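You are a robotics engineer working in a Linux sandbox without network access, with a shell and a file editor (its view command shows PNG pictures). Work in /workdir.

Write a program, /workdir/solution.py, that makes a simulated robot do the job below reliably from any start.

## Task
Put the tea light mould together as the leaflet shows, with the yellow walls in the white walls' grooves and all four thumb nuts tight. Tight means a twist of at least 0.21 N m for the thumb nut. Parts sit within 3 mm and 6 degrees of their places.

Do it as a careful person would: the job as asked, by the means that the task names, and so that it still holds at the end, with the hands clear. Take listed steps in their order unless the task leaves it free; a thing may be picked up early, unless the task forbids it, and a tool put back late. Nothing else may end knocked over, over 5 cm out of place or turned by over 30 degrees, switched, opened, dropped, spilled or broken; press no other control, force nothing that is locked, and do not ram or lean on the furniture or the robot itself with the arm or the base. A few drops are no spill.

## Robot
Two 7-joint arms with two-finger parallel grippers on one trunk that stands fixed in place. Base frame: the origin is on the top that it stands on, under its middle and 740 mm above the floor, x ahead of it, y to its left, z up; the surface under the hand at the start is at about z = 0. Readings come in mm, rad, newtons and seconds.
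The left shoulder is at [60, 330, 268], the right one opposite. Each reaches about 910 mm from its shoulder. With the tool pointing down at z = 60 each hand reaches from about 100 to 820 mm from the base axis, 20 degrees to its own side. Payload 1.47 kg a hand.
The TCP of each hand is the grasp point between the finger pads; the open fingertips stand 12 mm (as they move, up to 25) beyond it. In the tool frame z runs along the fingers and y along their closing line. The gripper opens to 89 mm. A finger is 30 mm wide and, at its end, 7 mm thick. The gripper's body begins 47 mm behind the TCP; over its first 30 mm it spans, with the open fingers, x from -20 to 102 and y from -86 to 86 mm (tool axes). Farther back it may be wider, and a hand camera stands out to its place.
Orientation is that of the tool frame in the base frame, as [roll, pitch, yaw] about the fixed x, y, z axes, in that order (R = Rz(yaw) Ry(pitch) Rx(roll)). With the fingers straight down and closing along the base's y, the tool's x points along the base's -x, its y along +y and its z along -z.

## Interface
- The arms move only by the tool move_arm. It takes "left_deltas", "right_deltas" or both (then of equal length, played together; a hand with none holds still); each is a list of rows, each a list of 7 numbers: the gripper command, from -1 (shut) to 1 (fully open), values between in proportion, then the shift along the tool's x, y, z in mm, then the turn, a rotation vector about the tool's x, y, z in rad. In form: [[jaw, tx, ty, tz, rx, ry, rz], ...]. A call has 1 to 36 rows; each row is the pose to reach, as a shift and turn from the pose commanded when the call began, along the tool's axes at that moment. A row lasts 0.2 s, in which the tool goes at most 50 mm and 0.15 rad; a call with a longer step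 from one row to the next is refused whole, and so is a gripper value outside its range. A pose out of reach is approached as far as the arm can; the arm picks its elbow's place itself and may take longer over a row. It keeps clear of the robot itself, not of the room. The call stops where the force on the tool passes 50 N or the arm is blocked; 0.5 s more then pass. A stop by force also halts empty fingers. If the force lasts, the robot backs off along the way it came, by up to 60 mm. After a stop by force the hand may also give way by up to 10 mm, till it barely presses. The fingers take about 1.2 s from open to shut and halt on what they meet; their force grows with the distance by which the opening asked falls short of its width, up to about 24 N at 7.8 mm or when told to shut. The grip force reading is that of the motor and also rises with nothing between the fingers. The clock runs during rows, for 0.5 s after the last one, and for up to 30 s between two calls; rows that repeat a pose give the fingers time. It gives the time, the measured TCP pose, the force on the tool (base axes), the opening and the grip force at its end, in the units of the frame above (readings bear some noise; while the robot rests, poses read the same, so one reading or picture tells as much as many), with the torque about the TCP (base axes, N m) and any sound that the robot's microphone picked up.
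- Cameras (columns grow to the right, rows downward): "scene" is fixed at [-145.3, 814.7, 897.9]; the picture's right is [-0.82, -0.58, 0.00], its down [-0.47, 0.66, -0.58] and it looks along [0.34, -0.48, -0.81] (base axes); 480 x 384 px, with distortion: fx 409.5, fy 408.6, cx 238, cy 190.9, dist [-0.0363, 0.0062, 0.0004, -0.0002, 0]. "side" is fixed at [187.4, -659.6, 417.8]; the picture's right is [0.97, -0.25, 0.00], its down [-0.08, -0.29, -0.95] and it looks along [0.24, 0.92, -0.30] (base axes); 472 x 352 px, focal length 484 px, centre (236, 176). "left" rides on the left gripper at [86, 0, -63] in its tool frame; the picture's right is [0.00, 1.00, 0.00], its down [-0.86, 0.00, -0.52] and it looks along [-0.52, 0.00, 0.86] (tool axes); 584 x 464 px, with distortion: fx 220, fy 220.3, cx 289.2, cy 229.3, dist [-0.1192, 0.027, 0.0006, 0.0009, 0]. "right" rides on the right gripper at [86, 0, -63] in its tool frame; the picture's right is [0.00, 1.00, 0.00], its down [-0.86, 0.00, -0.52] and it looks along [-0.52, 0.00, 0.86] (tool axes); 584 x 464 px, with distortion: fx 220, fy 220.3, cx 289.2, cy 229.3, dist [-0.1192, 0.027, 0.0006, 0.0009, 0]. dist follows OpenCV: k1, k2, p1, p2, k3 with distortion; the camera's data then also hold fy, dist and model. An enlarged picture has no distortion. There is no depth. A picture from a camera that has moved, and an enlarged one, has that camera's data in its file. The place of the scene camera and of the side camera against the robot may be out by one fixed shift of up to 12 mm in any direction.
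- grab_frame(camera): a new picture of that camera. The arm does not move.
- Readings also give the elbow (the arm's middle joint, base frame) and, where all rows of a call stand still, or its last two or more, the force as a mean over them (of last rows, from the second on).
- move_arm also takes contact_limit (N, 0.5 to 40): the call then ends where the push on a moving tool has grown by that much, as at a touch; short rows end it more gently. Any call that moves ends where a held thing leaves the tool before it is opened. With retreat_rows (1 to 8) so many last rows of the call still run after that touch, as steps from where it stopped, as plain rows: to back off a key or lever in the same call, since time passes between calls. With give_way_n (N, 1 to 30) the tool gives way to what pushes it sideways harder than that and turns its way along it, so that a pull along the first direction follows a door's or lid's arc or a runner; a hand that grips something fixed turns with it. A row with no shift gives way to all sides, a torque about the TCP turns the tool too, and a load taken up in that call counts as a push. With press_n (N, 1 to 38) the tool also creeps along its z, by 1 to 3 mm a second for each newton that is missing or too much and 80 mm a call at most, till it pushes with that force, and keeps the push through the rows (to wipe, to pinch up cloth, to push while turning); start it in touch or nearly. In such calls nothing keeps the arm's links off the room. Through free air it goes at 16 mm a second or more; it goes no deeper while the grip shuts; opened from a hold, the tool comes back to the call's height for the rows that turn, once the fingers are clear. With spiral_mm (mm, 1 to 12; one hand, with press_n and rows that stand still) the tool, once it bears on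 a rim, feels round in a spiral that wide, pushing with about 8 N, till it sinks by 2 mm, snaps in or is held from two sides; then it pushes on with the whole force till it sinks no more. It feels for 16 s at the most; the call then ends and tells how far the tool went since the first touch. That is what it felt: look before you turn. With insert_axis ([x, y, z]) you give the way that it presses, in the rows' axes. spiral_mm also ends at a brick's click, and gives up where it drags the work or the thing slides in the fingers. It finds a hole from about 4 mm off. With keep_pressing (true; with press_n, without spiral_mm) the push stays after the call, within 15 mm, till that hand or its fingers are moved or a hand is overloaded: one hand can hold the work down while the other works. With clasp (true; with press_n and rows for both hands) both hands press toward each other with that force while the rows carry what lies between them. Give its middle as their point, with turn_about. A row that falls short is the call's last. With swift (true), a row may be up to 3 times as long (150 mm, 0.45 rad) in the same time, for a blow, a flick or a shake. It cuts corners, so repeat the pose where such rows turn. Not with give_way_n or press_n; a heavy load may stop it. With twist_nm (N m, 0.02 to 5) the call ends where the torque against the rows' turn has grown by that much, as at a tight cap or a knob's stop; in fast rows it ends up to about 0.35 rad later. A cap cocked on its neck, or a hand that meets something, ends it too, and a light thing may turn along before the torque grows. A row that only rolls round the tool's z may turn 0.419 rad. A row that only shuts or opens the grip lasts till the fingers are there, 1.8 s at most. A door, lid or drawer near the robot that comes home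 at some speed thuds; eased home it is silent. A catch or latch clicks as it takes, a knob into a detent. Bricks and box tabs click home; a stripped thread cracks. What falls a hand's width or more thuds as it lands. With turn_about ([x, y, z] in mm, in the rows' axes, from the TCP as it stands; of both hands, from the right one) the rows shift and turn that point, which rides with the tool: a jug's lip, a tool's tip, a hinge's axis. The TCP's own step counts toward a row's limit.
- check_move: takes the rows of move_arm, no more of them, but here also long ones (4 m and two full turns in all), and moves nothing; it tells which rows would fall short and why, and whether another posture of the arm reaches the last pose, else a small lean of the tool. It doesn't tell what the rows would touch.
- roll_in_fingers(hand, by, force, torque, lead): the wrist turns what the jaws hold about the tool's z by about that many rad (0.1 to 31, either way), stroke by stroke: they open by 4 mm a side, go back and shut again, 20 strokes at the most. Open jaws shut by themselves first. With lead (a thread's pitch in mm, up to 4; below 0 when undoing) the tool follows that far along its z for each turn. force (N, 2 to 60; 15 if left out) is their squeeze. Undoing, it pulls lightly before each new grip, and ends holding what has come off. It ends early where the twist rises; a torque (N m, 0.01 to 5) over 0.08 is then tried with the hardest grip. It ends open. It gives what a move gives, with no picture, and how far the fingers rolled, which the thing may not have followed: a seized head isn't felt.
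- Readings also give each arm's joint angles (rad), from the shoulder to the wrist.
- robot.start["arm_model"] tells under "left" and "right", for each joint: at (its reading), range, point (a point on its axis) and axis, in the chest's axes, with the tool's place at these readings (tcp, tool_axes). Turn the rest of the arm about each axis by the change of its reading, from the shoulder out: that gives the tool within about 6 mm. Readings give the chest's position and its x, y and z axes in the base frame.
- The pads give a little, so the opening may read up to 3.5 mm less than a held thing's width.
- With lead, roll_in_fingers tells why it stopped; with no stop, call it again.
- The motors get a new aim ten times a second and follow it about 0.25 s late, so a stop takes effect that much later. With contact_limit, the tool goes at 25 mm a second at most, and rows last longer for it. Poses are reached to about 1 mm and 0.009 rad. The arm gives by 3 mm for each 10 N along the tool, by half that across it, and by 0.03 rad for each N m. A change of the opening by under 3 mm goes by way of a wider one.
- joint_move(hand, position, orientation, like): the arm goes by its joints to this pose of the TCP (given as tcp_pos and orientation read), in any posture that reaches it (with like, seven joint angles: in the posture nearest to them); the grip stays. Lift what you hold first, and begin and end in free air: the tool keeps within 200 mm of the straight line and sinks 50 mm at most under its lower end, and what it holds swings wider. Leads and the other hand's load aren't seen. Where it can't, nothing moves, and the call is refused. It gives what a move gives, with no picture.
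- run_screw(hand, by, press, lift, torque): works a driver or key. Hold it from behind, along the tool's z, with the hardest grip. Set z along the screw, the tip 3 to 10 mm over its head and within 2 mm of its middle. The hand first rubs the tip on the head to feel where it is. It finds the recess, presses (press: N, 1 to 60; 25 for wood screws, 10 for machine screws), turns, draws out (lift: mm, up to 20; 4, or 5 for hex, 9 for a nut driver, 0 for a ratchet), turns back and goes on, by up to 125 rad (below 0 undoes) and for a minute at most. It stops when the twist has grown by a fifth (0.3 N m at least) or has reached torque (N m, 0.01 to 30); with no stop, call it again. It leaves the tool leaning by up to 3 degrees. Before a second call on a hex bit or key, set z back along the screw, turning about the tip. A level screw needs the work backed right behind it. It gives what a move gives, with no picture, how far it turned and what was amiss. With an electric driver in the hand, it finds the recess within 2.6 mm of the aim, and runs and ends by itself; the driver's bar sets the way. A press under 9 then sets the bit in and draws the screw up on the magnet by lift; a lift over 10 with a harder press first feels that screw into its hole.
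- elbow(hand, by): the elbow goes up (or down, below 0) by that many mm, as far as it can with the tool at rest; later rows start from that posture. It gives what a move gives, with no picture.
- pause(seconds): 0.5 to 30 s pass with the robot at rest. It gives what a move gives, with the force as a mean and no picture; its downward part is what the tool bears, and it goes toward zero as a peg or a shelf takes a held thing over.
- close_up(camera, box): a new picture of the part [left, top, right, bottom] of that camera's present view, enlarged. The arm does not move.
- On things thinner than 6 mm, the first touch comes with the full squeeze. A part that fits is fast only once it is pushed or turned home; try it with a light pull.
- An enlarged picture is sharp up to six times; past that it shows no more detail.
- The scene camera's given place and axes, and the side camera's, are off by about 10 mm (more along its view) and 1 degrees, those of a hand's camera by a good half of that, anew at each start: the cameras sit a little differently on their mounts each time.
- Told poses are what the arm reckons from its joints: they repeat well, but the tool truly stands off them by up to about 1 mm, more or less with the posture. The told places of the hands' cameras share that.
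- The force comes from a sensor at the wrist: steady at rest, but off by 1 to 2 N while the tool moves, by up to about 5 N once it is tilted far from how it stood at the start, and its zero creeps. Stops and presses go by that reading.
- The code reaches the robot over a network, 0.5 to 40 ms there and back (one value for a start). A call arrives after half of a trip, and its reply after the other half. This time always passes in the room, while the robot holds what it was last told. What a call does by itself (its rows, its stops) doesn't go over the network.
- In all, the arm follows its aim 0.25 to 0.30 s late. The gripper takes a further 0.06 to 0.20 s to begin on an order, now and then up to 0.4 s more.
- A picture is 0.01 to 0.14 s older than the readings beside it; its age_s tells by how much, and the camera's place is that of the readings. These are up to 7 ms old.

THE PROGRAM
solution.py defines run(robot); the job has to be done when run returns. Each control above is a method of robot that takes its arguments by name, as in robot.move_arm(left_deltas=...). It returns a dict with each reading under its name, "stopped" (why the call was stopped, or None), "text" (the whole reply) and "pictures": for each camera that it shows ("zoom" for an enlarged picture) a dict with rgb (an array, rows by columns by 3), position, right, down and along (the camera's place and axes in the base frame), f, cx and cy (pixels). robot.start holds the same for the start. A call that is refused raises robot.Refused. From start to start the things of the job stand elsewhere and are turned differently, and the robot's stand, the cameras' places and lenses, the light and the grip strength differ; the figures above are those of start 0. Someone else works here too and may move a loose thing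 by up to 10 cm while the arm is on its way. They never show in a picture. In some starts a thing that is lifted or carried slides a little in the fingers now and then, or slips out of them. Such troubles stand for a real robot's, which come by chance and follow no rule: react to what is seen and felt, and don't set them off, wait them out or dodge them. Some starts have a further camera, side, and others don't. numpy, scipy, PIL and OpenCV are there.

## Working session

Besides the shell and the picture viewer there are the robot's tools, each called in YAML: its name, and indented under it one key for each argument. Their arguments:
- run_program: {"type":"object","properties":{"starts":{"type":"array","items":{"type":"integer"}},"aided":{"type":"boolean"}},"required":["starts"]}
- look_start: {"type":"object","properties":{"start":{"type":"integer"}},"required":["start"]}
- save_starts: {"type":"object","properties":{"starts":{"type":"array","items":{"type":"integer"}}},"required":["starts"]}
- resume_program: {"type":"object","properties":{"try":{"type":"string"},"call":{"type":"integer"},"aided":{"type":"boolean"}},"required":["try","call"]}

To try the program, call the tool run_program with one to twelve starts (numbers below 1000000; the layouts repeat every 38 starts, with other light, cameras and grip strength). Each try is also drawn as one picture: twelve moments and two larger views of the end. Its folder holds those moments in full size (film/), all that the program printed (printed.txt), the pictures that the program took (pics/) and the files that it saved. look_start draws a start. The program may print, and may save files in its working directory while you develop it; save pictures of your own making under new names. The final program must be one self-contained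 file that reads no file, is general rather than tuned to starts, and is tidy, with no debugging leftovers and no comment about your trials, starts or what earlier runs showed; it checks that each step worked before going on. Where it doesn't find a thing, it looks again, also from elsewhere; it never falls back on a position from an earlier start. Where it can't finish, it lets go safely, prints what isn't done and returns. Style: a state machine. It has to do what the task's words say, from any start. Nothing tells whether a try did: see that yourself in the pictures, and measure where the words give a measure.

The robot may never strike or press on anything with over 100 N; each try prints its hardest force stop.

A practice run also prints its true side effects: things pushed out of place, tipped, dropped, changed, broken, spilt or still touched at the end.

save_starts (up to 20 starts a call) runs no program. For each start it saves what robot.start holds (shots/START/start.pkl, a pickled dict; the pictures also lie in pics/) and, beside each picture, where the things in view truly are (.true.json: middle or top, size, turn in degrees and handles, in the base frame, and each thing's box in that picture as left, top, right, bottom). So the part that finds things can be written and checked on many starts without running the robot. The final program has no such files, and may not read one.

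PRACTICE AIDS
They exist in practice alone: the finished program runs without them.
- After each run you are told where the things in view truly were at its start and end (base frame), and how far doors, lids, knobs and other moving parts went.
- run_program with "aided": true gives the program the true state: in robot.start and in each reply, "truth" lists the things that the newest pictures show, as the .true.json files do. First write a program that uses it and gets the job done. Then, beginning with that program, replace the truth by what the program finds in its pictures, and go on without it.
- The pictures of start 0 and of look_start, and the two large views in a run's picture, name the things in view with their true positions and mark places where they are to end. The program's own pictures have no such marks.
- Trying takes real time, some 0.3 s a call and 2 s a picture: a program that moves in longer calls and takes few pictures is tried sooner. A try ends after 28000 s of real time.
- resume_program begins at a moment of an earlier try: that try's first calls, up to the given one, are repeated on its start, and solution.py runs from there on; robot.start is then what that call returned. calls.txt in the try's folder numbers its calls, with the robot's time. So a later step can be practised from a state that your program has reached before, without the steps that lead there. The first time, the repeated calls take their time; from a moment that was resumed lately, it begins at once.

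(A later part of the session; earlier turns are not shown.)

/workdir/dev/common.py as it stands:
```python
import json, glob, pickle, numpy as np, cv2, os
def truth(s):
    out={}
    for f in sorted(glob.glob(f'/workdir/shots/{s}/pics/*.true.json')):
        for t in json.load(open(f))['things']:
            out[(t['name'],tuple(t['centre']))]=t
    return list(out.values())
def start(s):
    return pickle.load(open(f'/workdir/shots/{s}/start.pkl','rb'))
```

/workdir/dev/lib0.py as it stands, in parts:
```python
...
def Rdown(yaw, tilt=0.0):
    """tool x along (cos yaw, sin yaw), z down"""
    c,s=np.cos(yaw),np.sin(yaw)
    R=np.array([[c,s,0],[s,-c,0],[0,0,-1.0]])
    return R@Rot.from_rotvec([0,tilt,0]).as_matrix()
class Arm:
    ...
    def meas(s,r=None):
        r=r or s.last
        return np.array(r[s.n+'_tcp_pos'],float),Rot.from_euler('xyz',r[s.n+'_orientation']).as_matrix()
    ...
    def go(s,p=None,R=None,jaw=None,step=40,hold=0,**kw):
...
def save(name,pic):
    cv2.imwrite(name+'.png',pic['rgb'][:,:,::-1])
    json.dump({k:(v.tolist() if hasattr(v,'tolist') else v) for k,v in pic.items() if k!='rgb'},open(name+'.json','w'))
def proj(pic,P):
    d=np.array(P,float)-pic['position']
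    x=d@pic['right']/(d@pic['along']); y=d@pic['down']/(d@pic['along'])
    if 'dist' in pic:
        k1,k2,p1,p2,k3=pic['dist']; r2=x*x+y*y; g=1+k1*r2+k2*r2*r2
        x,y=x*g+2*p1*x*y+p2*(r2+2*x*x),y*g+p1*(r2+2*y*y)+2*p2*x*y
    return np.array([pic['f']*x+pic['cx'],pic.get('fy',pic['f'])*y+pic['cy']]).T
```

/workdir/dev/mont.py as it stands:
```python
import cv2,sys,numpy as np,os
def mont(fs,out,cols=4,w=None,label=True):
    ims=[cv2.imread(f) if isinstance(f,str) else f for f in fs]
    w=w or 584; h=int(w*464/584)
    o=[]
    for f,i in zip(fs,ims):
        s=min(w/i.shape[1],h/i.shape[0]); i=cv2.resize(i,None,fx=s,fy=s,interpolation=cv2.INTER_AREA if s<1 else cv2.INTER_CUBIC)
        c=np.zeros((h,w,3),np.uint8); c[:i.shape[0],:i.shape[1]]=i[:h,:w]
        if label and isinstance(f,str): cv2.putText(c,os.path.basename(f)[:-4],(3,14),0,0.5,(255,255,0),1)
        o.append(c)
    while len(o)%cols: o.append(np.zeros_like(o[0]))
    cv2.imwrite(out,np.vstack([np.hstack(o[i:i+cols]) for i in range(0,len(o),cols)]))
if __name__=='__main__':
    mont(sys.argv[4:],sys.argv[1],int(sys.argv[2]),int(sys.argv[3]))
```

View /workdir/tmp/a.png

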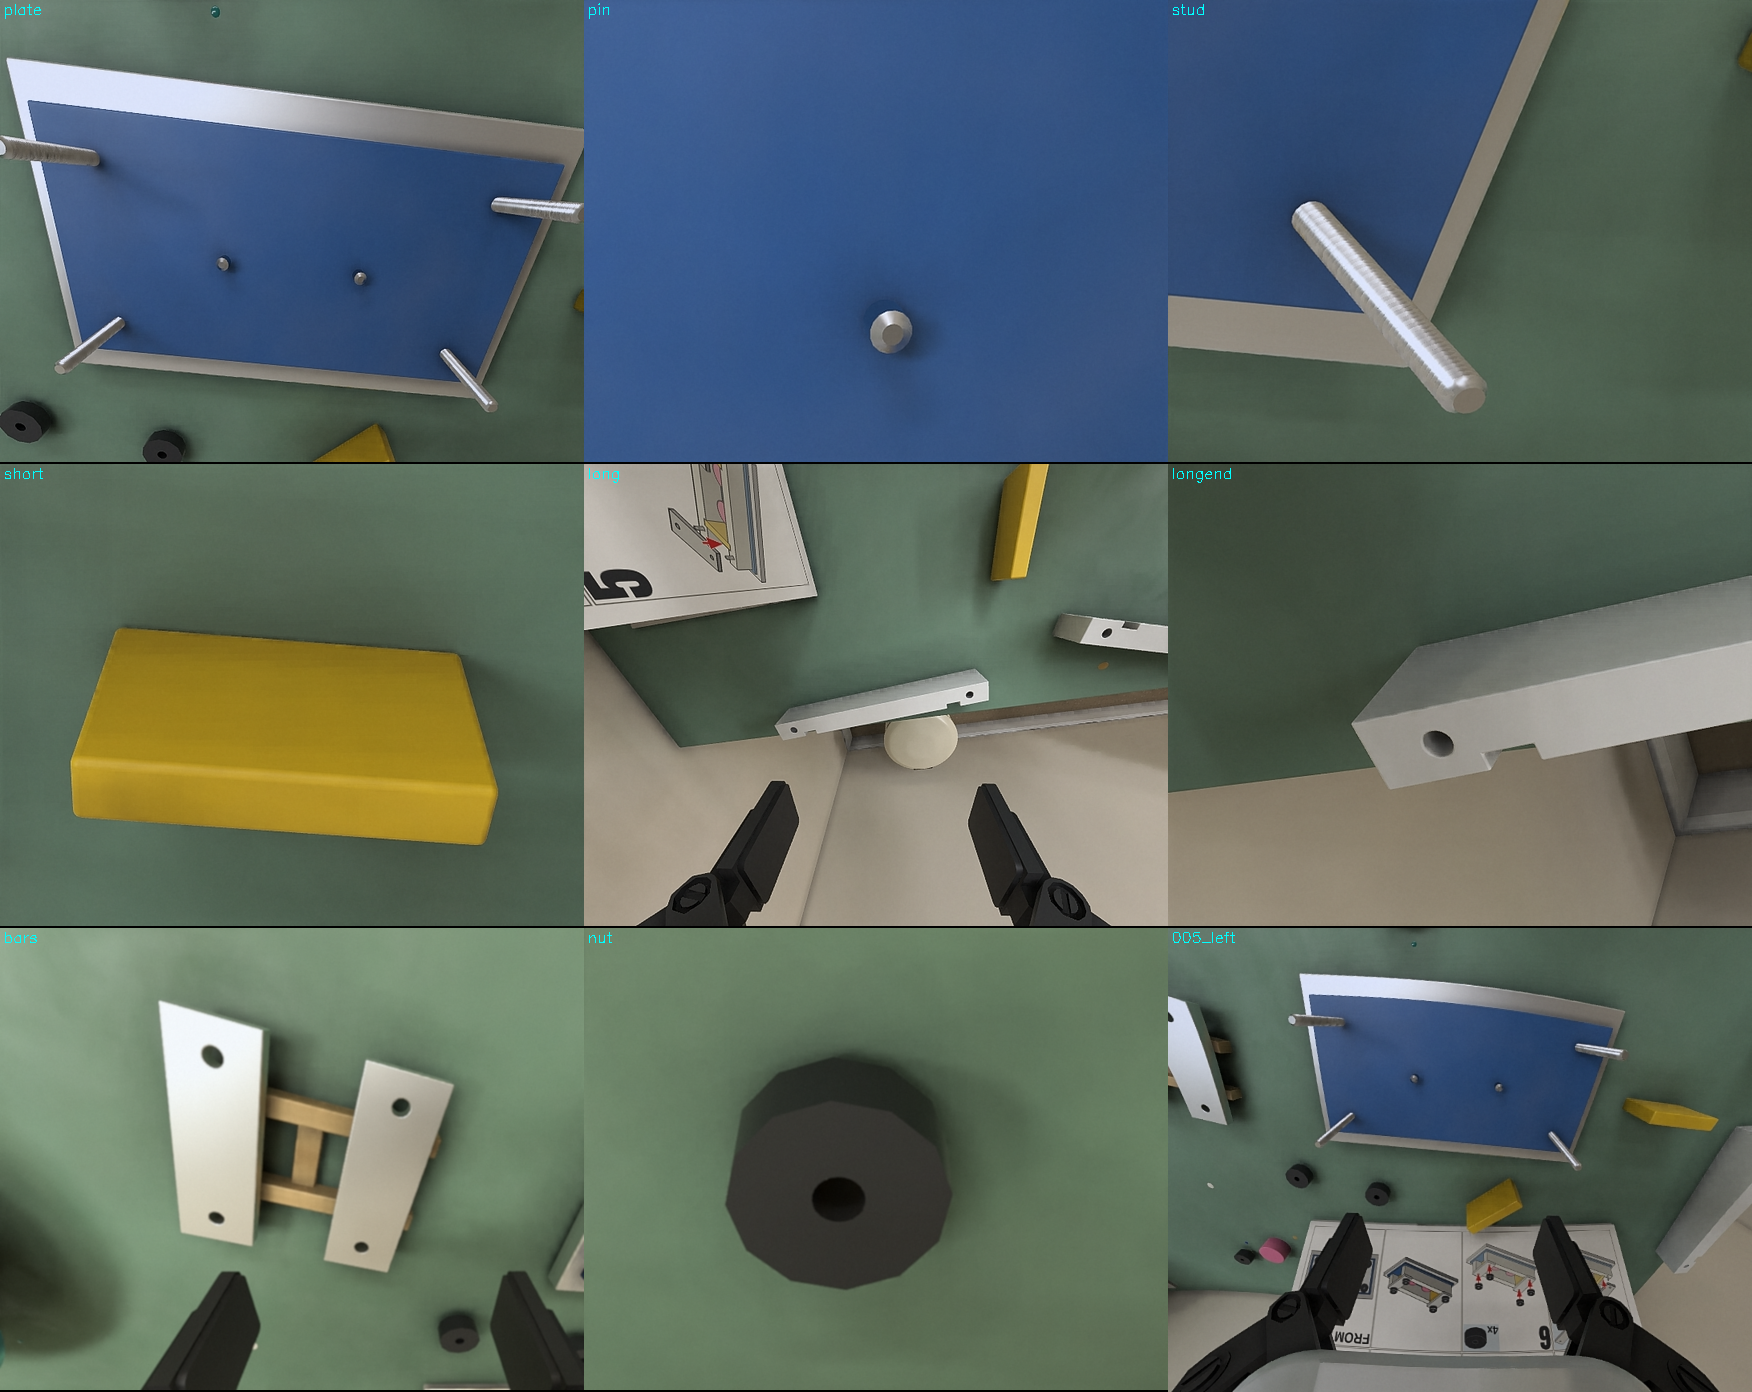

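```bash
cd /workdir; python3 dev/mont.py tmp/a.png 7 290 $(for s in $(seq 0 37); do echo shots/$s/pics/000_right.png; done); python3 - <<'EOF'
import sys; sys.path.insert(0,'dev')
from common import *
for s in range(0,38,4):
    st=start(s)
    for c in ['left','right','scene','side']:
        p=st['pictures'][c]; print(s,c,p['rgb'].shape,p['f'],p['cx'],p['cy'],p.get('dist'),p['position'] if c in('scene','side') else '')
EOF
```

```text
0 left (464, 584, 3) 220.0 289.2 229.3 [-0.1192  0.027   0.0006  0.0009  0.    ] 
0 right (464, 584, 3) 220.0 289.2 229.3 [-0.1192  0.027   0.0006  0.0009  0.    ] 
0 scene (384, 480, 3) 409.5 238.0 190.9 [-0.0363  0.0062  0.0004 -0.0002  0.    ] [-145.3  814.7  897.9]
0 side (352, 472, 3) 483.6 236.0 176.0 None [ 187.4 -659.6  417.8]
4 left (464, 584, 3) 220.0 289.2 229.3 [-0.1192  0.027   0.0006  0.0009  0.    ] 
4 right (464, 584, 3) 220.0 289.2 229.3 [-0.1192  0.027   0.0006  0.0009  0.    ] 
4 scene (384, 480, 3) 443.5 238.0 190.9 [-0.0363  0.0062  0.0004 -0.0002  0.    ] [ -2.2 966.2 647.1]
4 side (352, 472, 3) 483.6 236.0 176.0 None [ 369.2 -893.6  456.2]
8 left (464, 584, 3) 220.0 289.2 229.3 [-0.1192  0.027   0.0006  0.0009  0.    ] 
8 right (464, 584, 3) 220.0 289.2 229.3 [-0.1192  0.027   0.0006  0.0009  0.    ] 
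8 scene (384, 480, 3) 443.5 238.0 190.9 [-0.0363  0.0062  0.0004 -0.0002  0.    ] [ -35.  -268.7  877.1]
8 side (352, 472, 3) 395.8 236.0 176.0 None [ 503.1 -610.8  511.8]
12 left (464, 584, 3) 220.0 289.2 229.3 [-0.1192  0.027   0.0006  0.0009  0.    ] 
12 right (464, 584, 3) 220.0 289.2 229.3 [-0.1192  0.027   0.0006  0.0009  0.    ] 
12 scene (384, 480, 3) 386.4 238.0 190.9 [-0.0363  0.0062  0.0004 -0.0002  0.    ] [532.3 849.  881.2]
12 side (352, 472, 3) 483.6 236.0 176.0 None [-363.5 1129.2  395.3]
16 left (464, 584, 3) 220.0 289.2 229.3 [-0.1192  0.027   0.0006  0.0009  0.    ] 
16 right (464, 584, 3) 220.0 289.2 229.3 [-0.1192  0.027   0.0006  0.0009  0.    ] 
16 scene (384, 480, 3) 494.8 238.0 190.9 [-0.0363  0.0062  0.0004 -0.0002  0.    ] [184.6 701.3 743.8]
16 side (352, 472, 3) 469.0 236.0 176.0 None [ -68.5    6.8 1034.2]
20 left (464, 584, 3) 220.0 289.2 229.3 [-0.1192  0.027   0.0006  0.0009  0.    ] 
20 right (464, 584, 3) 220.0 289.2 229.3 [-0.1192  0.027   0.0006  0.0009  0.    ] 
20 scene (384, 480, 3) 466.9 238.0 190.9 [-0.0363  0.0062  0.0004 -0.0002  0.    ] [ 486.4 -591.3  689.2]
20 side (352, 472, 3) 430.4 236.0 176.0 None [151.6 707.2 385.2]
24 left (464, 584, 3) 220.0 289.2 229.3 [-0.1192  0.027   0.0006  0.0009  0.    ] 
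24 right (464, 584, 3) 220.0 289.2 229.3 [-0.1192  0.027   0.0006  0.0009  0.    ] 
24 scene (384, 480, 3) 226.7 238.0 190.9 [-0.0363  0.0062  0.0004 -0.0002  0.    ] [-88.3  28.8 765.5]
24 side (352, 472, 3) 412.5 236.0 176.0 None [ 445.4 -654.6  505.6]
28 left (464, 584, 3) 220.0 289.2 229.3 [-0.1192  0.027   0.0006  0.0009  0.    ] 
28 right (464, 584, 3) 220.0 289.2 229.3 [-0.1192  0.027   0.0006  0.0009  0.    ] 
28 scene (384, 480, 3) 383.3 238.0 190.9 [-0.0363  0.0062  0.0004 -0.0002  0.    ] [ 563.7 -586.4  758.2]
28 side (352, 472, 3) 467.5 236.0 176.0 None [ -4.1 822.4 491.4]
32 left (464, 584, 3) 220.0 289.2 229.3 [-0.1192  0.027   0.0006  0.0009  0.    ] 
32 right (464, 584, 3) 220.0 289.2 229.3 [-0.1192  0.027   0.0006  0.0009  0.    ] 
32 scene (384, 480, 3) 415.0 238.0 190.9 [-0.0363  0.0062  0.0004 -0.0002  0.    ] [295.6 758.3 701.1]
32 side (352, 472, 3) 478.0 236.0 176.0 None [-190.  -379.1  888.8]
36 left (464, 584, 3) 220.0 289.2 229.3 [-0.1192  0.027   0.0006  0.0009  0.    ] 
36 right (464, 584, 3) 220.0 289.2 229.3 [-0.1192  0.027   0.0006  0.0009  0.    ] 
36 scene (384, 480, 3) 227.8 238.0 190.9 [-0.0363  0.0062  0.0004 -0.0002  0.    ] [-85.2  10.  764.1]
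36 side (352, 472, 3) 446.4 236.0 176.0 None [ 421.2 -791.8  403.7]
```

View /workdir/tmp/a.png

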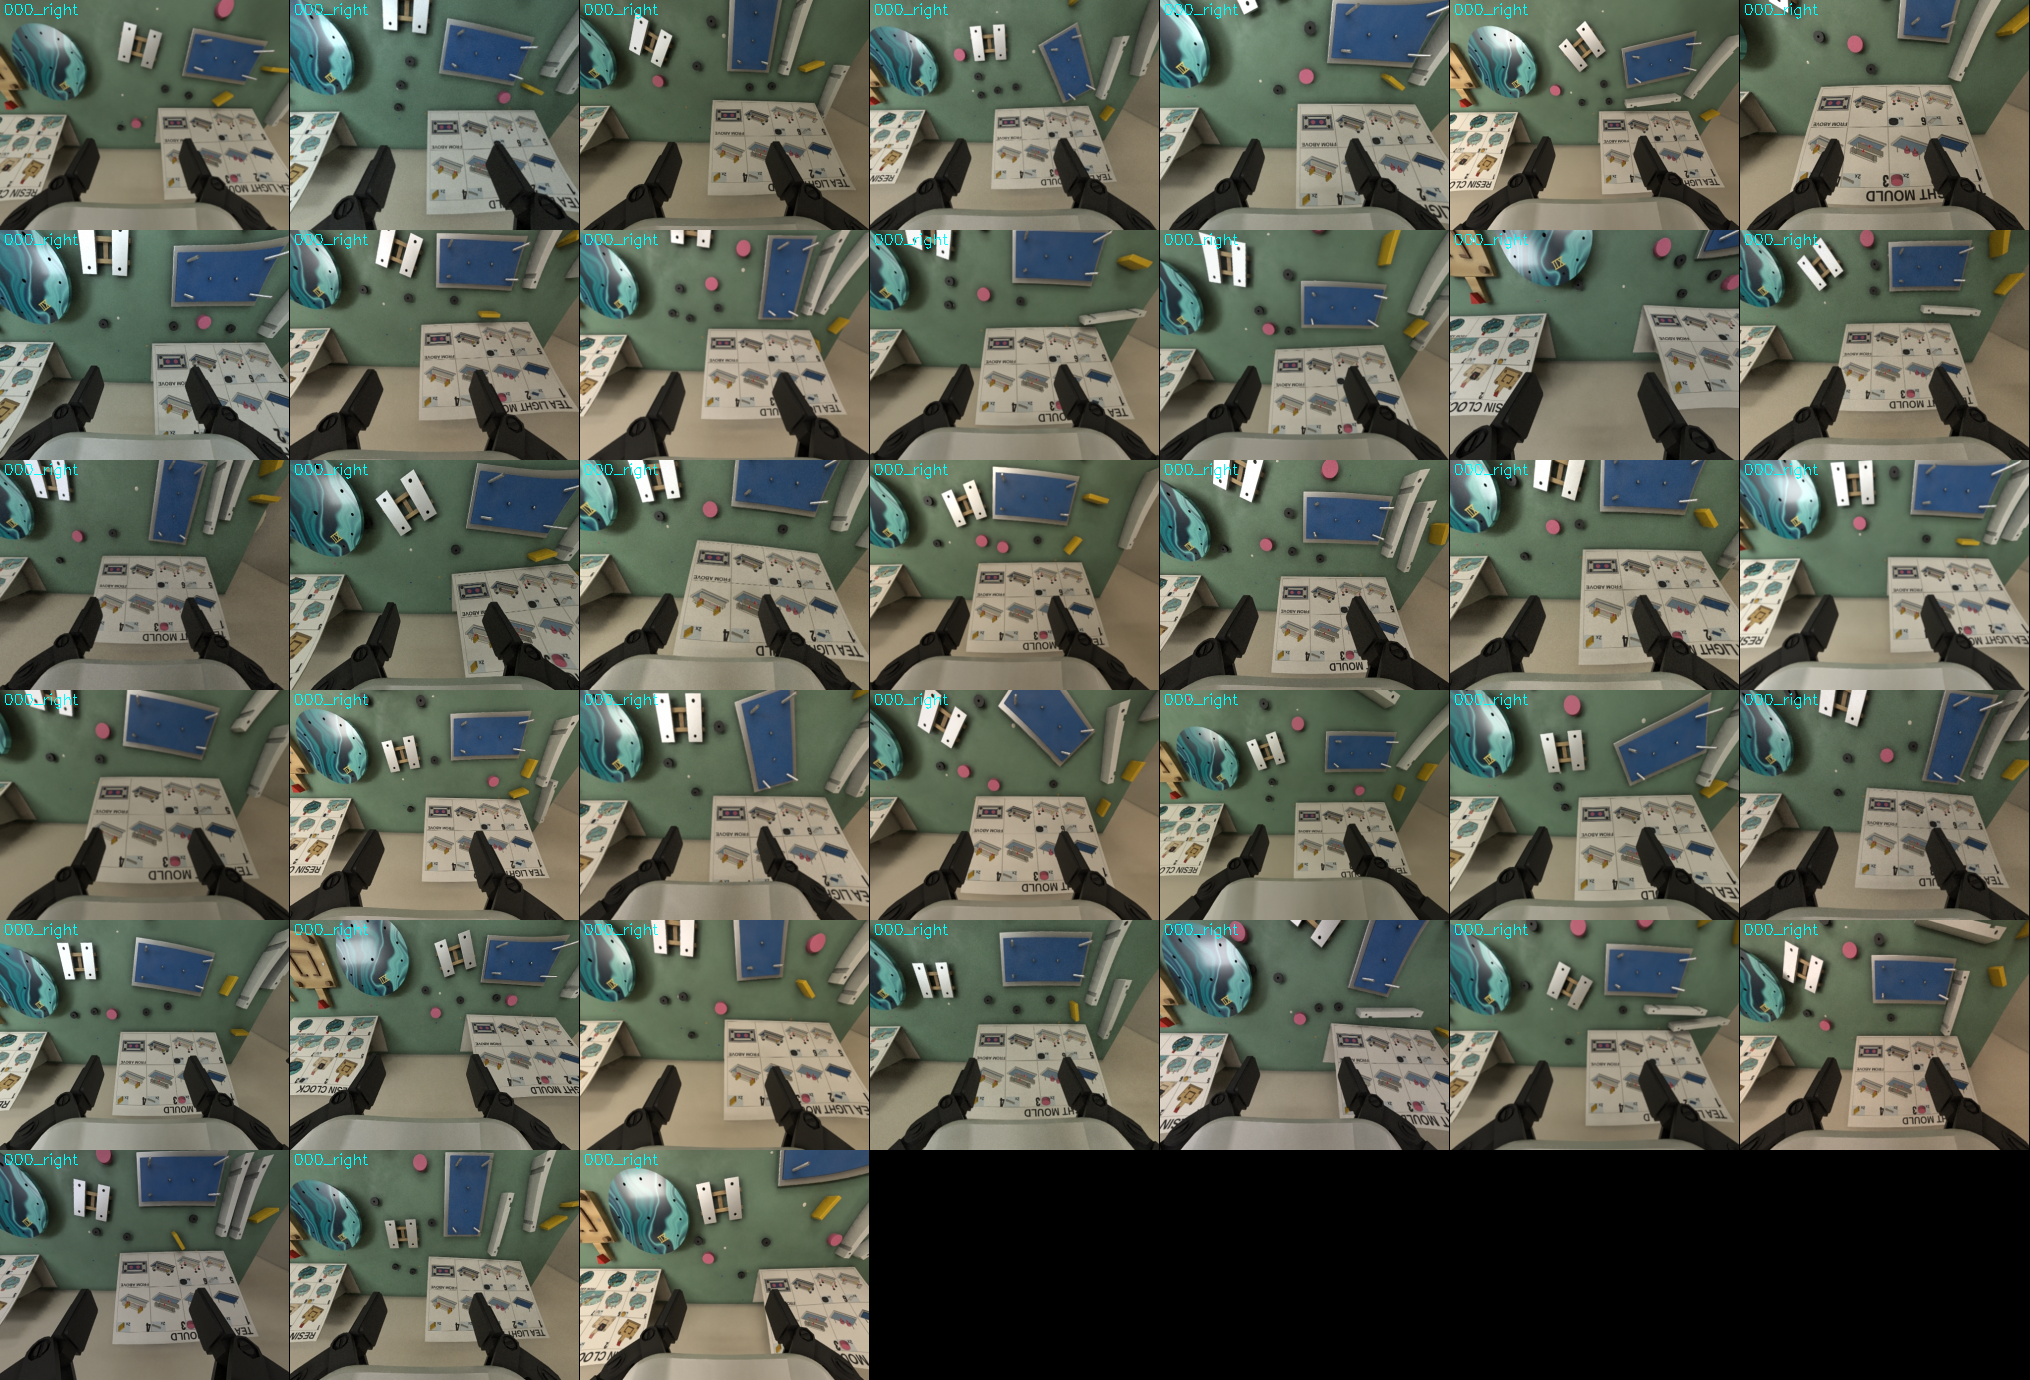

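```bash
cd /workdir; python3 - <<'EOF'
import sys; sys.path.insert(0,'dev')
from common import *
from scipy.spatial.transform import Rotation as Rot
np.set_printoptions(precision=1,suppress=True,linewidth=200)
for s in range(0,38):
    st=start(s); o=[]
    for c in ['left','right']:
        p=st['pictures'][c]; R=Rot.from_euler('xyz',st[c+'_orientation']).as_matrix()
        t=R.T@(p['position']-st[c+'_tcp_pos']); a=R.T@p['along']; r=R.T@p['right']
        o+=[t,np.degrees(np.array([np.arctan2(-a[0],a[2]),a[1],r[0]]))]
    print(s,*o,p['f'])
EOF
```

```text
0 [ 86.1  -0.8 -63.5] [31.1 -0.1  0.1] [ 86.4  -0.1 -62.9] [31.1 -0.1  0.1] 220.0
1 [ 86.4  -0.8 -63.6] [31.1  0.   0.1] [ 86.2  -0.2 -62.9] [31.1 -0.   0.1] 220.0
2 [ 85.7   0.7 -63.8] [31.1  0.   0. ] [ 86.3   0.  -62.8] [31.1  0.  -0. ] 220.0
3 [ 85.9   0.5 -63.2] [31.2 -0.1 -0. ] [ 86.1  -0.2 -62.8] [31.1  0.  -0. ] 220.0
4 [ 85.7  -0.5 -63.6] [31.2  0.   0.1] [ 86.3   0.2 -62.8] [31.2 -0.   0. ] 220.0
5 [ 86.4   0.8 -63.6] [31.1  0.   0. ] [ 86.1  -0.3 -62.9] [31.2  0.1  0.1] 220.0
6 [ 85.6   0.4 -63.6] [31.1 -0.1 -0.1] [ 86.   -0.4 -62.8] [31.1 -0.  -0. ] 220.0
7 [ 85.7   0.6 -63.7] [31.1  0.1  0.1] [ 86.2  -0.1 -62.8] [31.1 -0.   0.1] 220.0
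8 [ 85.5   0.3 -63.7] [31.1 -0.  -0.1] [ 86.3  -0.2 -63. ] [31.1 -0.  -0.1] 220.0
9 [ 86.9  -0.3 -63.6] [31.2 -0.1 -0.1] [ 86.1   0.3 -62.9] [31.2 -0.1 -0.1] 220.0
10 [ 86.5   0.9 -63.8] [31.1 -0.1 -0. ] [ 86.2   0.3 -62.8] [31.1 -0.1 -0. ] 220.0
11 [ 87.    0.3 -63.5] [31.2  0.  -0.1] [ 86.    0.4 -63. ] [31.1 -0.1 -0.1] 220.0
12 [ 85.8  -0.4 -63.7] [31.2  0.1  0. ] [ 86.2   0.2 -63. ] [31.1 -0.   0.1] 220.0
13 [ 86.9   0.6 -63.7] [31.2  0.  -0.1] [ 86.2   0.1 -62.6] [31.1 -0.  -0.1] 220.0
14 [ 85.5   0.5 -63.7] [31.1  0.   0. ] [ 86.4  -0.4 -62.9] [31.2 -0.1 -0.1] 220.0
15 [ 85.9  -0.4 -63.5] [31.   0.1  0.2] [ 86.6   0.2 -62.8] [31.1  0.1  0.2] 220.0
16 [ 86.   -0.  -62.6] [31.1 -0.  -0.1] [ 85.9  -0.1 -63.2] [31.2  0.  -0. ] 220.0
17 [ 86.5   0.6 -63.2] [31.2 -0.  -0.1] [ 86.    0.2 -63. ] [31.1  0.  -0. ] 220.0
18 [ 86.2  -1.  -63.7] [31.1 -0.1  0. ] [ 86.1   0.1 -62.9] [31.2 -0.   0.1] 220.0
19 [ 85.6  -0.2 -63.7] [31.2  0.  -0. ] [ 86.2  -0.1 -62.9] [31.2  0.1 -0. ] 220.0
20 [ 86.9  -0.2 -63.5] [31.2  0.   0.1] [ 86.2   0.5 -62.9] [31.2 -0.1 -0. ] 220.0
21 [ 84.8  -0.3 -60.7] [31.2  0.   0. ] [ 86.1   0.1 -62.9] [31.2  0.1  0.1] 220.0
22 [ 85.7   0.1 -63.7] [31.2  0.1 -0.1] [ 86.6  -0.1 -62.9] [31.2  0.  -0.1] 220.0
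23 [ 85.5  -0.4 -63.6] [31.  -0.1 -0.1] [ 86.3   0.2 -63. ] [31.  -0.   0.1] 220.0
24 [ 86.6   0.5 -64.3] [31.2 -0.1 -0. ] [ 85.9  -0.1 -63.1] [31.2 -0.  -0.1] 220.0
25 [ 86.1  -0.8 -63.3] [31.2 -0.  -0.1] [ 84.5   0.4 -59.8] [31.1 -0.1 -0.1] 220.0
26 [ 86.2  -0.8 -63.8] [31.2  0.  -0. ] [ 86.2   0.3 -63. ] [31.2 -0.   0. ] 220.0
27 [ 85.8  -0.3 -63.4] [31.3 -0.1 -0.1] [ 86.5   0.1 -62.9] [31.3 -0.  -0. ] 220.0
28 [ 85.8   0.4 -63.5] [31.1  0.1  0.1] [ 86.3  -0.2 -62.9] [31.1  0.1  0.1] 220.0
29 [ 85.7   0.6 -63.8] [31.2 -0.   0. ] [ 86.3  -0.1 -62.6] [31.2 -0.1 -0. ] 220.0
30 [ 86.2   0.6 -63.7] [31.2  0.   0. ] [ 86.2   0.1 -63.2] [31.2 -0.1 -0. ] 220.0
31 [ 86.1  -0.6 -63.5] [31. -0. -0.] [ 86.2   0.1 -62.6] [31.  -0.1  0. ] 220.0
32 [ 86.5   0.7 -63.5] [31.2  0.1  0.1] [ 86.2   0.1 -62.8] [31.1  0.   0. ] 220.0
33 [ 85.7  -0.9 -63.8] [31.2  0.   0.1] [ 86.3   0.3 -62.7] [31.2  0.  -0. ] 220.0
34 [ 86.5  -0.2 -63.4] [31.2 -0.  -0. ] [ 85.9   0.2 -62.8] [31.1 -0.1 -0. ] 220.0
35 [ 86.5   0.5 -63.6] [31.2 -0.   0. ] [ 86.2  -0.2 -63.3] [31.1 -0.1 -0. ] 220.0
36 [ 86.9   0.7 -63.7] [31.1 -0.   0. ] [ 86.   -0.3 -63.1] [31.1  0.   0. ] 220.0
37 [ 86.7   0.4 -63.8] [31.1 -0.  -0. ] [ 86.    0.2 -63.1] [31.2 -0.1 -0.1] 220.0
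```

```bash
cd /workdir; python3 - <<'EOF'
import json,numpy as np
from scipy.spatial.transform import Rotation as Rot
np.set_printoptions(precision=2,suppress=True,linewidth=200)
for n in 'plate pin stud short long longend bars nut'.split():
    p=json.load(open(f'runs/004_start0/{n}.json'))
    R=Rot.from_euler('xyz',p['ori']).as_matrix()
    t=R.T@(np.array(p['position'])-p['tcp']); a=R.T@p['along']; r=R.T@p['right']
    print(n,p['tcp'],p['ori'],t,np.degrees(np.array([np.arctan2(-a[0],a[2]),a[1],r[0]])))
EOF
cat runs/004_start0/calls.txt | tr '\n' ';'; ls -la --time-style=full-iso runs/004_start0 | head -30
```

```text
plate [371.1, 295.7, 140.4] [-3.142, 0.002, -3.14] [ 86.17  -0.44 -63.77] [31.09 -0.04  0.12]
pin [371.1, 295.7, 140.4] [-3.142, 0.002, -3.14] [ 86.17  -0.44 -63.77] [31.1  -0.04  0.12]
stud [371.1, 295.7, 140.4] [-3.142, 0.002, -3.14] [ 86.17  -0.44 -63.77] [31.1  -0.04  0.12]
short [336.6, 493.4, 80.0] [3.14, 0.002, -3.138] [ 85.78  -0.39 -63.47] [31.07 -0.12 -0.01]
long [451.0, 610.7, 175.3] [3.142, 0.002, -1.726] [ 86.55  -0.43 -63.67] [31.    0.05  0.07]
longend [451.0, 610.7, 175.3] [3.142, 0.002, -1.726] [ 86.55  -0.43 -63.67] [31.    0.04  0.06]
bars [319.5, 56.9, 80.4] [-3.142, 0.0, -3.14] [ 86.4    0.16 -63.1 ] [31.08 -0.14  0.01]
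nut [423.1, 111.8, 80.1] [-3.142, 0.0, -3.142] [ 86.2   -0.01 -62.9 ] [31.11 -0.07  0.08]
1 1.8 s move_arm;2 3.9 s move_arm;3 5.6 s move_arm;4 5.6 s grab_frame;5 5.6 s close_up;6 5.7 s close_up;7 5.7 s close_up;8 7.8 s move_arm;9 9.3 s move_arm;10 9.3 s close_up;11 10.9 s move_arm;12 14.6 s move_arm;13 15.3 s move_arm;14 15.3 s close_up;15 15.4 s close_up;16 19.5 s move_arm;17 21.4 s move_arm;18 22.9 s move_arm;19 22.9 s close_up;20 24.4 s move_arm;21 24.4 s close_up;22 26.0 s move_arm;total 3060
drwxr-xr-x 4 agent agent   4096 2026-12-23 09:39:45.282472766 +0000 .
drwxr-xr-x 4 agent agent   4096 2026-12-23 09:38:36.242470243 +0000 ..
-rw-r--r-- 1 agent agent    250 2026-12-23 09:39:26.739443383 +0000 bars.json
-rw-r--r-- 1 agent agent 268156 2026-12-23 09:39:26.734472088 +0000 bars.png
-rw-r--r-- 1 agent agent    401 1970-01-01 00:00:00.000000000 +0000 calls.txt
drwxr-xr-x 2 agent agent   4096 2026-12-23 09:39:45.226472764 +0000 film
-rw-r--r-- 1 agent agent 977384 1970-01-01 00:00:00.000000000 +0000 film.png
-rw-r--r-- 1 agent agent    255 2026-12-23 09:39:11.635854703 +0000 long.json
-rw-r--r-- 1 agent agent 324704 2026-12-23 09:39:11.630471536 +0000 long.png
-rw-r--r-- 1 agent agent    256 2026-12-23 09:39:12.968248834 +0000 longend.json
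-rw-r--r-- 1 agent agent 248931 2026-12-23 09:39:12.962471585 +0000 longend.png
-rw-r--r-- 1 agent agent    252 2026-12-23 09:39:30.499288889 +0000 nut.json
-rw-r--r-- 1 agent agent 218022 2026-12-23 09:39:30.494472226 +0000 nut.png
drwxr-xr-x 2 agent agent   4096 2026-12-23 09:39:30.461893681 +0000 pics
-rw-r--r-- 1 agent agent    253 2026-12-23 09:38:51.888604310 +0000 pin.json
-rw-r--r-- 1 agent agent 228551 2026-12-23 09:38:51.882470815 +0000 pin.png
-rw-r--r-- 1 agent agent    253 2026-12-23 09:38:50.740263319 +0000 plate.json
-rw-r--r-- 1 agent agent 285261 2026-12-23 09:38:50.730470773 +0000 plate.png
-rw-r--r-- 1 agent agent    969 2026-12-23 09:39:30.499288889 +0000 printed.txt
-rw-r--r-- 1 agent agent    252 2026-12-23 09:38:59.720900304 +0000 short.json
-rw-r--r-- 1 agent agent 239282 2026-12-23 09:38:59.710471101 +0000 short.png
-rw-r--r-- 1 agent agent   3311 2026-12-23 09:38:36.262470244 +0000 solution.py
-rw-r--r-- 1 agent agent    255 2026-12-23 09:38:53.372632852 +0000 stud.json
-rw-r--r-- 1 agent agent 263979 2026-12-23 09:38:53.366470869 +0000 stud.png
```

```bash
cd /workdir; cat dev/lib0.py > solution.py; cat >> solution.py <<'EOF'
import time
def zoomw(robot,arm,pts,name,pad=10):
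    p,R=arm.meas()
    pic=dict(position=p+R@[86,0,-63],right=R@[0,1,0],down=R@[-.856,0,-.517],along=R@[-.517,0,.856],f=220,cx=289.2,cy=229.3,dist=[-0.1192,0.027,0,0,0])
    uv=proj(pic,pts); lo=uv.min(0)-pad; hi=uv.max(0)+pad
    lo=np.maximum(lo,0); hi=np.minimum(hi,[584,464])
    r=robot.close_up(camera=arm.n,box=[float(x) for x in (*lo,*hi)])
    z=r['pictures']['zoom']; z['tcp']=arm.last[arm.n+'_tcp_pos']; z['ori']=arm.last[arm.n+'_orientation']; z['box']=[*lo,*hi]; z['hand']=arm.n
    save(name,z)
def run(robot):
    t0=time.time()
    T={t['name']:t for t in robot.start['truth']} if isinstance(robot.start['truth'],list) else None
    if T is None: print(robot.start['truth']); return
    pl=T['mould plate']; c=np.array(pl['centre'][:2]+[12.]); a=np.radians(pl['yaw'])
    ex=np.array([np.cos(a),np.sin(a),0]); ey=np.array([-np.sin(a),np.cos(a),0]); ez=np.array([0,0,1.])
    corners=[c+ex*125*i+ey*70*j for i in(1,-1) for j in(1,-1)]
    L=Arm(robot,'left'); Rr=Arm(robot,'right')
    Rr.go([300,-250,330],hold=2)
    rad=np.arctan2(c[1]-330,c[0]-60)
    k=0
    L.go([c[0],c[1],300],Rdown(rad+np.radians(150 if L.last['left_joint angles'][6]>0 else -150)))
    sg=1 if L.last['left_joint angles'][6]>0 else -1
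    for dy,z,tilt in [(150,200,0),(90,200,0),(30,200,0),(-30,200,0),(-90,200,0),(-90,140,0),(-150,140,0),(-150,200,.3),(-90,170,.4)]:
        r=L.go([c[0],c[1],z],Rdown(rad+sg*np.radians(dy),tilt),hold=2)
        print(r['left_tcp_pos'],r['left_orientation'],r['left_joint angles'],r['stopped'],r['t'],time.time()-t0)
        zoomw(robot,L,corners,f'v{k}_all')
        if k in(5,6,8):
            for j,q in enumerate(corners):
                q2=c+(q-c)*0.7
                zoomw(robot,L,[q,q2,q2+ez*70],f'v{k}_c{j}')
        k+=1
    r=L.go([c[0],c[1],200],Rdown(rad-sg*1.5),hold=2)
    for P in ([860,330,60],[200,330,30],[150,200,30],[60,100,30]):
        d=L.R.T@(np.array(P)-L.p)
        r=robot.check_move(left_deltas=[[1,*map(float,d*f),0,0,0] for f in np.linspace(.1,1,10)]); print(P,{k:v for k,v in r.items() if k!='truth'})
EOF
```

```text
(no output)
```

run_program:
  starts: [1,4]
  aided: true

```text
start 1: the program ran to its end; ended at 26 s after 37 calls; force stops 0; side effects: none; picture: runs/005_start1/film.png
truly, at the start (base frame, mm): mould plate middle [299.0, 26.0, 39.0], turned -98.0 degrees; mould core middle [137.0, 100.0, 10.0], turned 60.0 degrees; long mould wall middle [237.0, 249.0, 20.0], turned 176.0 degrees; short mould wall middle [391.0, 208.0, 20.0], turned 162.0 degrees; clamp bar middle [195.0, -154.0, 16.0], turned -98.0 degrees; mould core middle [428.0, 121.0, 10.0], turned -145.0 degrees; long mould wall middle [291.0, 331.0, 20.0], turned 4.0 degrees; short mould wall middle [358.0, 425.0, 20.0], turned 143.0 degrees; clamp bar middle [185.0, -227.0, 16.0], turned -98.0 degrees; thumb nut middle [466.0, -250.0, 8.0], turned 52.0 degrees; thumb nut middle [317.0, -192.0, 8.0], turned 134.0 degrees; thumb nut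 middle [386.0, -228.0, 8.0], turned 20.0 degrees; thumb nut middle [83.0, -50.0, 8.0], turned 167.0 degrees; mould leaflet middle [580.0, 65.0, 133.0], turned -90.0 degrees; clamp bar rest middle [190.0, -190.0, 6.0], turned -98.0 degrees; resin clock face middle [286.0, -450.0, 46.0], turned -65.0 degrees
truly, at the end (base frame, mm): mould plate middle [299.0, 26.0, 39.0], turned -98.0 degrees; mould core middle [137.0, 100.0, 10.0], turned 60.0 degrees; long mould wall middle [237.0, 249.0, 20.0], turned 176.0 degrees; short mould wall middle [391.0, 208.0, 20.0], turned 162.0 degrees; clamp bar middle [195.0, -154.0, 16.0], turned -98.0 degrees; mould core middle [428.0, 121.0, 10.0], turned -145.0 degrees; long mould wall middle [291.0, 331.0, 20.0], turned 4.0 degrees; short mould wall middle [358.0, 425.0, 20.0], turned 143.0 degrees; clamp bar middle [185.0, -227.0, 16.0], turned -98.0 degrees; thumb nut middle [466.0, -250.0, 8.0], turned 52.0 degrees; thumb nut middle [317.0, -192.0, 8.0], turned 134.0 degrees; thumb nut middle [386.0, -228.0, 8.0], turned 20.0 degrees; thumb nut middle [83.0, -50.0, 8.0], turned 167.0 degrees; mould leaflet middle [580.0, 65.0, 133.0], turned -90.0 degrees; clamp bar rest middle [190.0, -190.0, 6.0], turned -98.0 degrees; resin clock face middle [286.0, -450.0, 46.0], turned -65.0 degrees
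[2.019, -0.485, -1.014, 2.358, -0.463, 1.103, -2.238] None 6.1 7.491516351699829
[299.4, 25.8, 199.9] [3.14, 0.002, -2.473] [1.815, -0.372, -0.846, 2.367, -0.319, 1.052, -1.306] None 8.7 11.61110520362854
[298.9, 26.0, 199.8] [3.14, 0.0, -1.429] [1.62, -0.314, -0.672, 2.375, -0.225, 1.026, -0.34] None 11.2 15.078338861465454
[299.1, 26.0, 199.8] [3.138, 0.0, -0.382] [1.459, -0.284, -0.525, 2.381, -0.162, 1.014, 0.656] None 13.8 19.717182397842407
[299.6, 25.9, 200.1] [-3.136, 0.005, 0.665] [1.312, -0.26, -0.389, 2.374, -0.11, 1.016, 1.658] None 16.4 23.187001705169678
[299.3, 26.2, 139.6] [3.141, 0.002, 0.665] [1.299, -0.159, -0.393, 2.477, -0.08, 0.815, 1.63] None 17.8 25.529244899749756
[299.2, 26.3, 139.5] [-3.139, 0.0, 1.711] [1.248, -0.155, -0.342, 2.477, -0.07, 0.815, 2.667] None 20.4 30.652175426483154
[299.2, 26.3, 199.8] [3.138, -0.3, 1.712] [1.257, -0.033, -0.272, 2.133, -0.143, 1.316, 2.752] None 22.1 36.592933893203735
[299.2, 25.1, 170.0] [-3.138, -0.403, 0.667] [1.292, -0.14, -0.18, 2.384, -0.49, 1.042, 2.063] None 24.7 39.833091497421265
[860, 330, 60] {'stopped': None, 'text': 'left hand would fall short: row 9, 10 (row 9: the arm is stretched; short by 28.0 mm and 0.0 rad; no clear posture reaches the last pose from here)', 'left hand would fall short': 'row 9, 10 (row 9: the arm is stretched; short by 28.0 mm and 0.0 rad; no clear posture reaches the last pose from here)', 'pictures': {}}
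[200, 330, 30] {'stopped': None, 'text': 'left hand would fall short: row 9, 10 (row 9: joint 2, 4 at its end (1 is at the shoulder); short by 24.0 mm and 0.0 rad; another posture of the arm reaches the last pose)', 'left hand would fall short': 'row 9, 10 (row 9: joint 2, 4 at its end (1 is at the shoulder); short by 24.0 mm and 0.0 rad; another posture of the arm reaches the last pose)', 'pictures': {}}
[150, 200, 30] {'stopped': None, 'text': 'left hand would fall short: row 10 (row 10: joint 4 at its end (1 is at the shoulder); short by 18.0 mm and 0.0 rad; no clear posture reaches the last pose from here; it does with the tool turned by [0.209, 0.14, 0.0] rad about the base axes)', 'left hand would fall short': 'row 10 (row 10: joint 4 at its end (1 is at the shoulder); short by 18.0 mm and 0.0 rad; no clear posture reaches the last pose from here; it does with the tool turned by [0.209, 0.14, 0.0] rad about the base axes)', 'pictures': {}}
[60, 100, 30] {'stopped': None, 'text': 'every row is in reach', 'every row is in reach': '', 'pictures': {}}

start 4: the program ran to its end; ended at 27 s after 37 calls; force stops 0; side effects: none; picture: runs/005_start4/film.png
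truly, at the start (base frame, mm): mould plate middle [331.0, 273.0, 39.0], turned -90.0 degrees; mould core middle [174.0, 320.0, 10.0], turned -21.0 degrees; long mould wall middle [335.0, 432.0, 20.0], turned 177.0 degrees; short mould wall middle [256.0, 603.0, 20.0], turned 48.0 degrees; clamp bar middle [213.0, 23.0, 16.0], turned -71.0 degrees; mould core middle [436.0, 93.0, 10.0], turned 52.0 degrees; long mould wall middle [160.0, 543.0, 20.0], turned -4.0 degrees; short mould wall middle [443.0, 348.0, 20.0], turned 152.0 degrees; clamp bar middle [236.0, -47.0, 16.0], turned -71.0 degrees; thumb nut middle [321.0, 101.0, 8.0], turned 43.0 degrees; thumb nut middle [475.0, 9.0, 8.0], turned -33.0 degrees; thumb nut middle [241.0, 91.0, 8.0], turned -33.0 degrees; thumb nut middle [197.0, 174.0, 8.0], turned 104.0 degrees; mould leaflet middle [621.0, 277.0, 133.0], turned -90.0 degrees; clamp bar rest middle [224.0, -12.0, 6.0], turned -71.0 degrees; resin clock face middle [336.0, -250.0, 46.0], turned -65.0 degrees
truly, at the end (base frame, mm): mould plate middle [331.0, 273.0, 39.0], turned -90.0 degrees; mould core middle [174.0, 320.0, 10.0], turned -21.0 degrees; long mould wall middle [335.0, 432.0, 20.0], turned 177.0 degrees; short mould wall middle [256.0, 603.0, 20.0], turned 48.0 degrees; clamp bar middle [213.0, 23.0, 16.0], turned -71.0 degrees; mould core middle [436.0, 93.0, 10.0], turned 52.0 degrees; long mould wall middle [160.0, 543.0, 20.0], turned -4.0 degrees; short mould wall middle [443.0, 348.0, 20.0], turned 152.0 degrees; clamp bar middle [236.0, -47.0, 16.0], turned -71.0 degrees; thumb nut middle [321.0, 101.0, 8.0], turned 43.0 degrees; thumb nut middle [475.0, 9.0, 8.0], turned -33.0 degrees; thumb nut middle [241.0, 91.0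, 8.0], turned -33.0 degrees; thumb nut middle [197.0, 174.0, 8.0], turned 104.0 degrees; resin clock face middle [336.0, -250.0, 46.0], turned -65.0 degrees; mould leaflet middle [621.0, 277.0, 133.0], turned -90.0 degrees; clock face block middle [336.0, -250.0, 20.0], turned -90.0 degrees
, 0.419, 1.196, 2.238] None 6.3 7.256460189819336
[331.6, 273.0, 200.0] [-3.141, 0.003, 1.361] [-0.188, -0.707, 0.354, 2.693, 0.253, 1.138, 1.339] None 8.9 11.419573783874512
[331.2, 272.9, 199.8] [-3.142, 0.003, 0.316] [0.047, -0.668, 0.143, 2.698, 0.101, 1.114, 0.431] None 11.5 14.98460054397583
[331.3, 272.9, 199.6] [-3.142, 0.003, -0.726] [0.278, -0.663, -0.063, 2.698, -0.045, 1.108, -0.478] None 14.1 20.21971869468689
[331.2, 272.8, 200.4] [-3.142, 0.0, -1.779] [0.51, -0.691, -0.272, 2.697, -0.192, 1.126, -1.398] None 16.6 24.32492971420288
[330.9, 273.2, 140.0] [3.14, 0.0, -1.779] [0.503, -0.592, -0.309, 2.819, -0.218, 0.906, -1.398] None 18.0 26.774744510650635
[331.5, 272.7, 140.2] [-3.14, 0.0, -2.822] [0.707, -0.639, -0.517, 2.808, -0.372, 0.941, -2.318] None 20.7 33.37180185317993
[330.7, 273.0, 200.2] [-3.137, -0.297, -2.824] [0.813, -0.52, -0.635, 2.496, -0.134, 1.33, -2.494] None 22.4 39.26726984977722
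[331.0, 273.2, 169.7] [-3.138, -0.399, -1.775] [0.511, -0.646, -0.572, 2.747, 0.073, 1.023, -1.768] None 25.0 44.36680579185486
[860, 330, 60] {'stopped': None, 'text': 'left hand would fall short: row 9, 10 (row 9: the arm is stretched; short by 26.0 mm and 0.0 rad; no clear posture reaches the last pose from here)', 'left hand would fall short': 'row 9, 10 (row 9: the arm is stretched; short by 26.0 mm and 0.0 rad; no clear posture reaches the last pose from here)', 'pictures': {}}
[200, 330, 30] {'stopped': None, 'text': 'left hand would fall short: row 9, 10 (row 9: joint 2, 4 at its end (1 is at the shoulder); short by 18.0 mm and 0.0 rad; no clear posture reaches the last pose from here; it does with the tool turned by [-0.314, 0.419, 0.0] rad about the base axes)', 'left hand would fall short': 'row 9, 10 (row 9: joint 2, 4 at its end (1 is at the shoulder); short by 18.0 mm and 0.0 rad; no clear posture reaches the last pose from here; it does with the tool turned by [-0.314, 0.419, 0.0] rad about the base axes)', 'pictures': {}}
[150, 200, 30] {'stopped': None, 'text': 'left hand would fall short: row 9, 10 (row 9: joint 2, 4 at its end (1 is at the shoulder); short by 9.0 mm and 0.0 rad; another posture of the arm reaches the last pose)', 'left hand would fall short': 'row 9, 10 (row 9: joint 2, 4 at its end (1 is at the shoulder); short by 9.0 mm and 0.0 rad; another posture of the arm reaches the last pose)', 'pictures': {}}
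[60, 100, 30] {'stopped': None, 'text': 'every row is in reach', 'every row is in reach': '', 'pictures': {}}
```

```bash
cd /workdir; ls -la --time-style=full-iso runs/*/v0_all.png runs/*/v8_all.png
```

```text
-rw-r--r-- 1 agent agent 297472 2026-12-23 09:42:42.522479244 +0000 runs/005_start1/v0_all.png
-rw-r--r-- 1 agent agent 309908 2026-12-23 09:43:14.534480414 +0000 runs/005_start1/v8_all.png
-rw-r--r-- 1 agent agent 387455 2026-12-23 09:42:42.394479240 +0000 runs/005_start4/v0_all.png
-rw-r--r-- 1 agent agent 383338 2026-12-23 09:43:19.058480580 +0000 runs/005_start4/v8_all.png
```

```bash
cd /workdir; cat > dev/rect.py <<'EOF'
import json,cv2,numpy as np,sys
from scipy.spatial.transform import Rotation as Rot
def load(n):
    p=json.load(open(n+'.json')); p['rgb']=cv2.imread(n+'.png')[:,:,::-1]
    for k in('position','right','down','along'): p[k]=np.array(p[k])
    return p
def rect(p,c,yaw,hx,hy,s):
    a=np.radians(yaw); ex=np.array([np.cos(a),np.sin(a),0]); ey=np.array([-np.sin(a),np.cos(a),0])
    X,Y=np.meshgrid(np.arange(-hx,hx,1/s),np.arange(-hy,hy,1/s))
    d=np.array(c)+X[...,None]*ex+Y[...,None]*ey-p['position']
    u=p['f']*(d@p['right'])/(d@p['along'])+p['cx']; v=p['f']*(d@p['down'])/(d@p['along'])+p['cy']
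    im=cv2.remap(np.ascontiguousarray(p['rgb'][:,:,::-1]),u.astype('f4'),v.astype('f4'),cv2.INTER_CUBIC)
    for x in range(-int(hx//10)*10,int(hx)+1,10):
        cv2.line(im,(int((x+hx)*s),0),(int((x+hx)*s),8),(0,0,255)); 
        if x%20==0: cv2.putText(im,str(x),(int((x+hx)*s)-8,20),0,.35,(0,0,255))
    for y in range(-int(hy//10)*10,int(hy)+1,10):
        cv2.line(im,(0,int((y+hy)*s)),(8,int((y+hy)*s)),(0,0,255)); cv2.putText(im,str(y),(10,int((y+hy)*s)+4),0,.35,(0,0,255))
    return im
if __name__=='__main__':
    a=rect(load('runs/005_start4/v5_all'),[331,273,12],-90,140,85,4)
    b=rect(load('runs/004_start0/longend'),[464,624,40],5,140,30,4)
    c=rect(load('runs/004_start0/bars'),[290,22,20],-15,140,65,4)
    cv2.imwrite('tmp/a.png',np.vstack([a,b,c]))
EOF
python3 dev/rect.py; cd runs/005_start4;  python3 ../../dev/mont.py ../../tmp/b.png 4 400 v8_c*.png v6_c*.png
```

```text
(no output)
```

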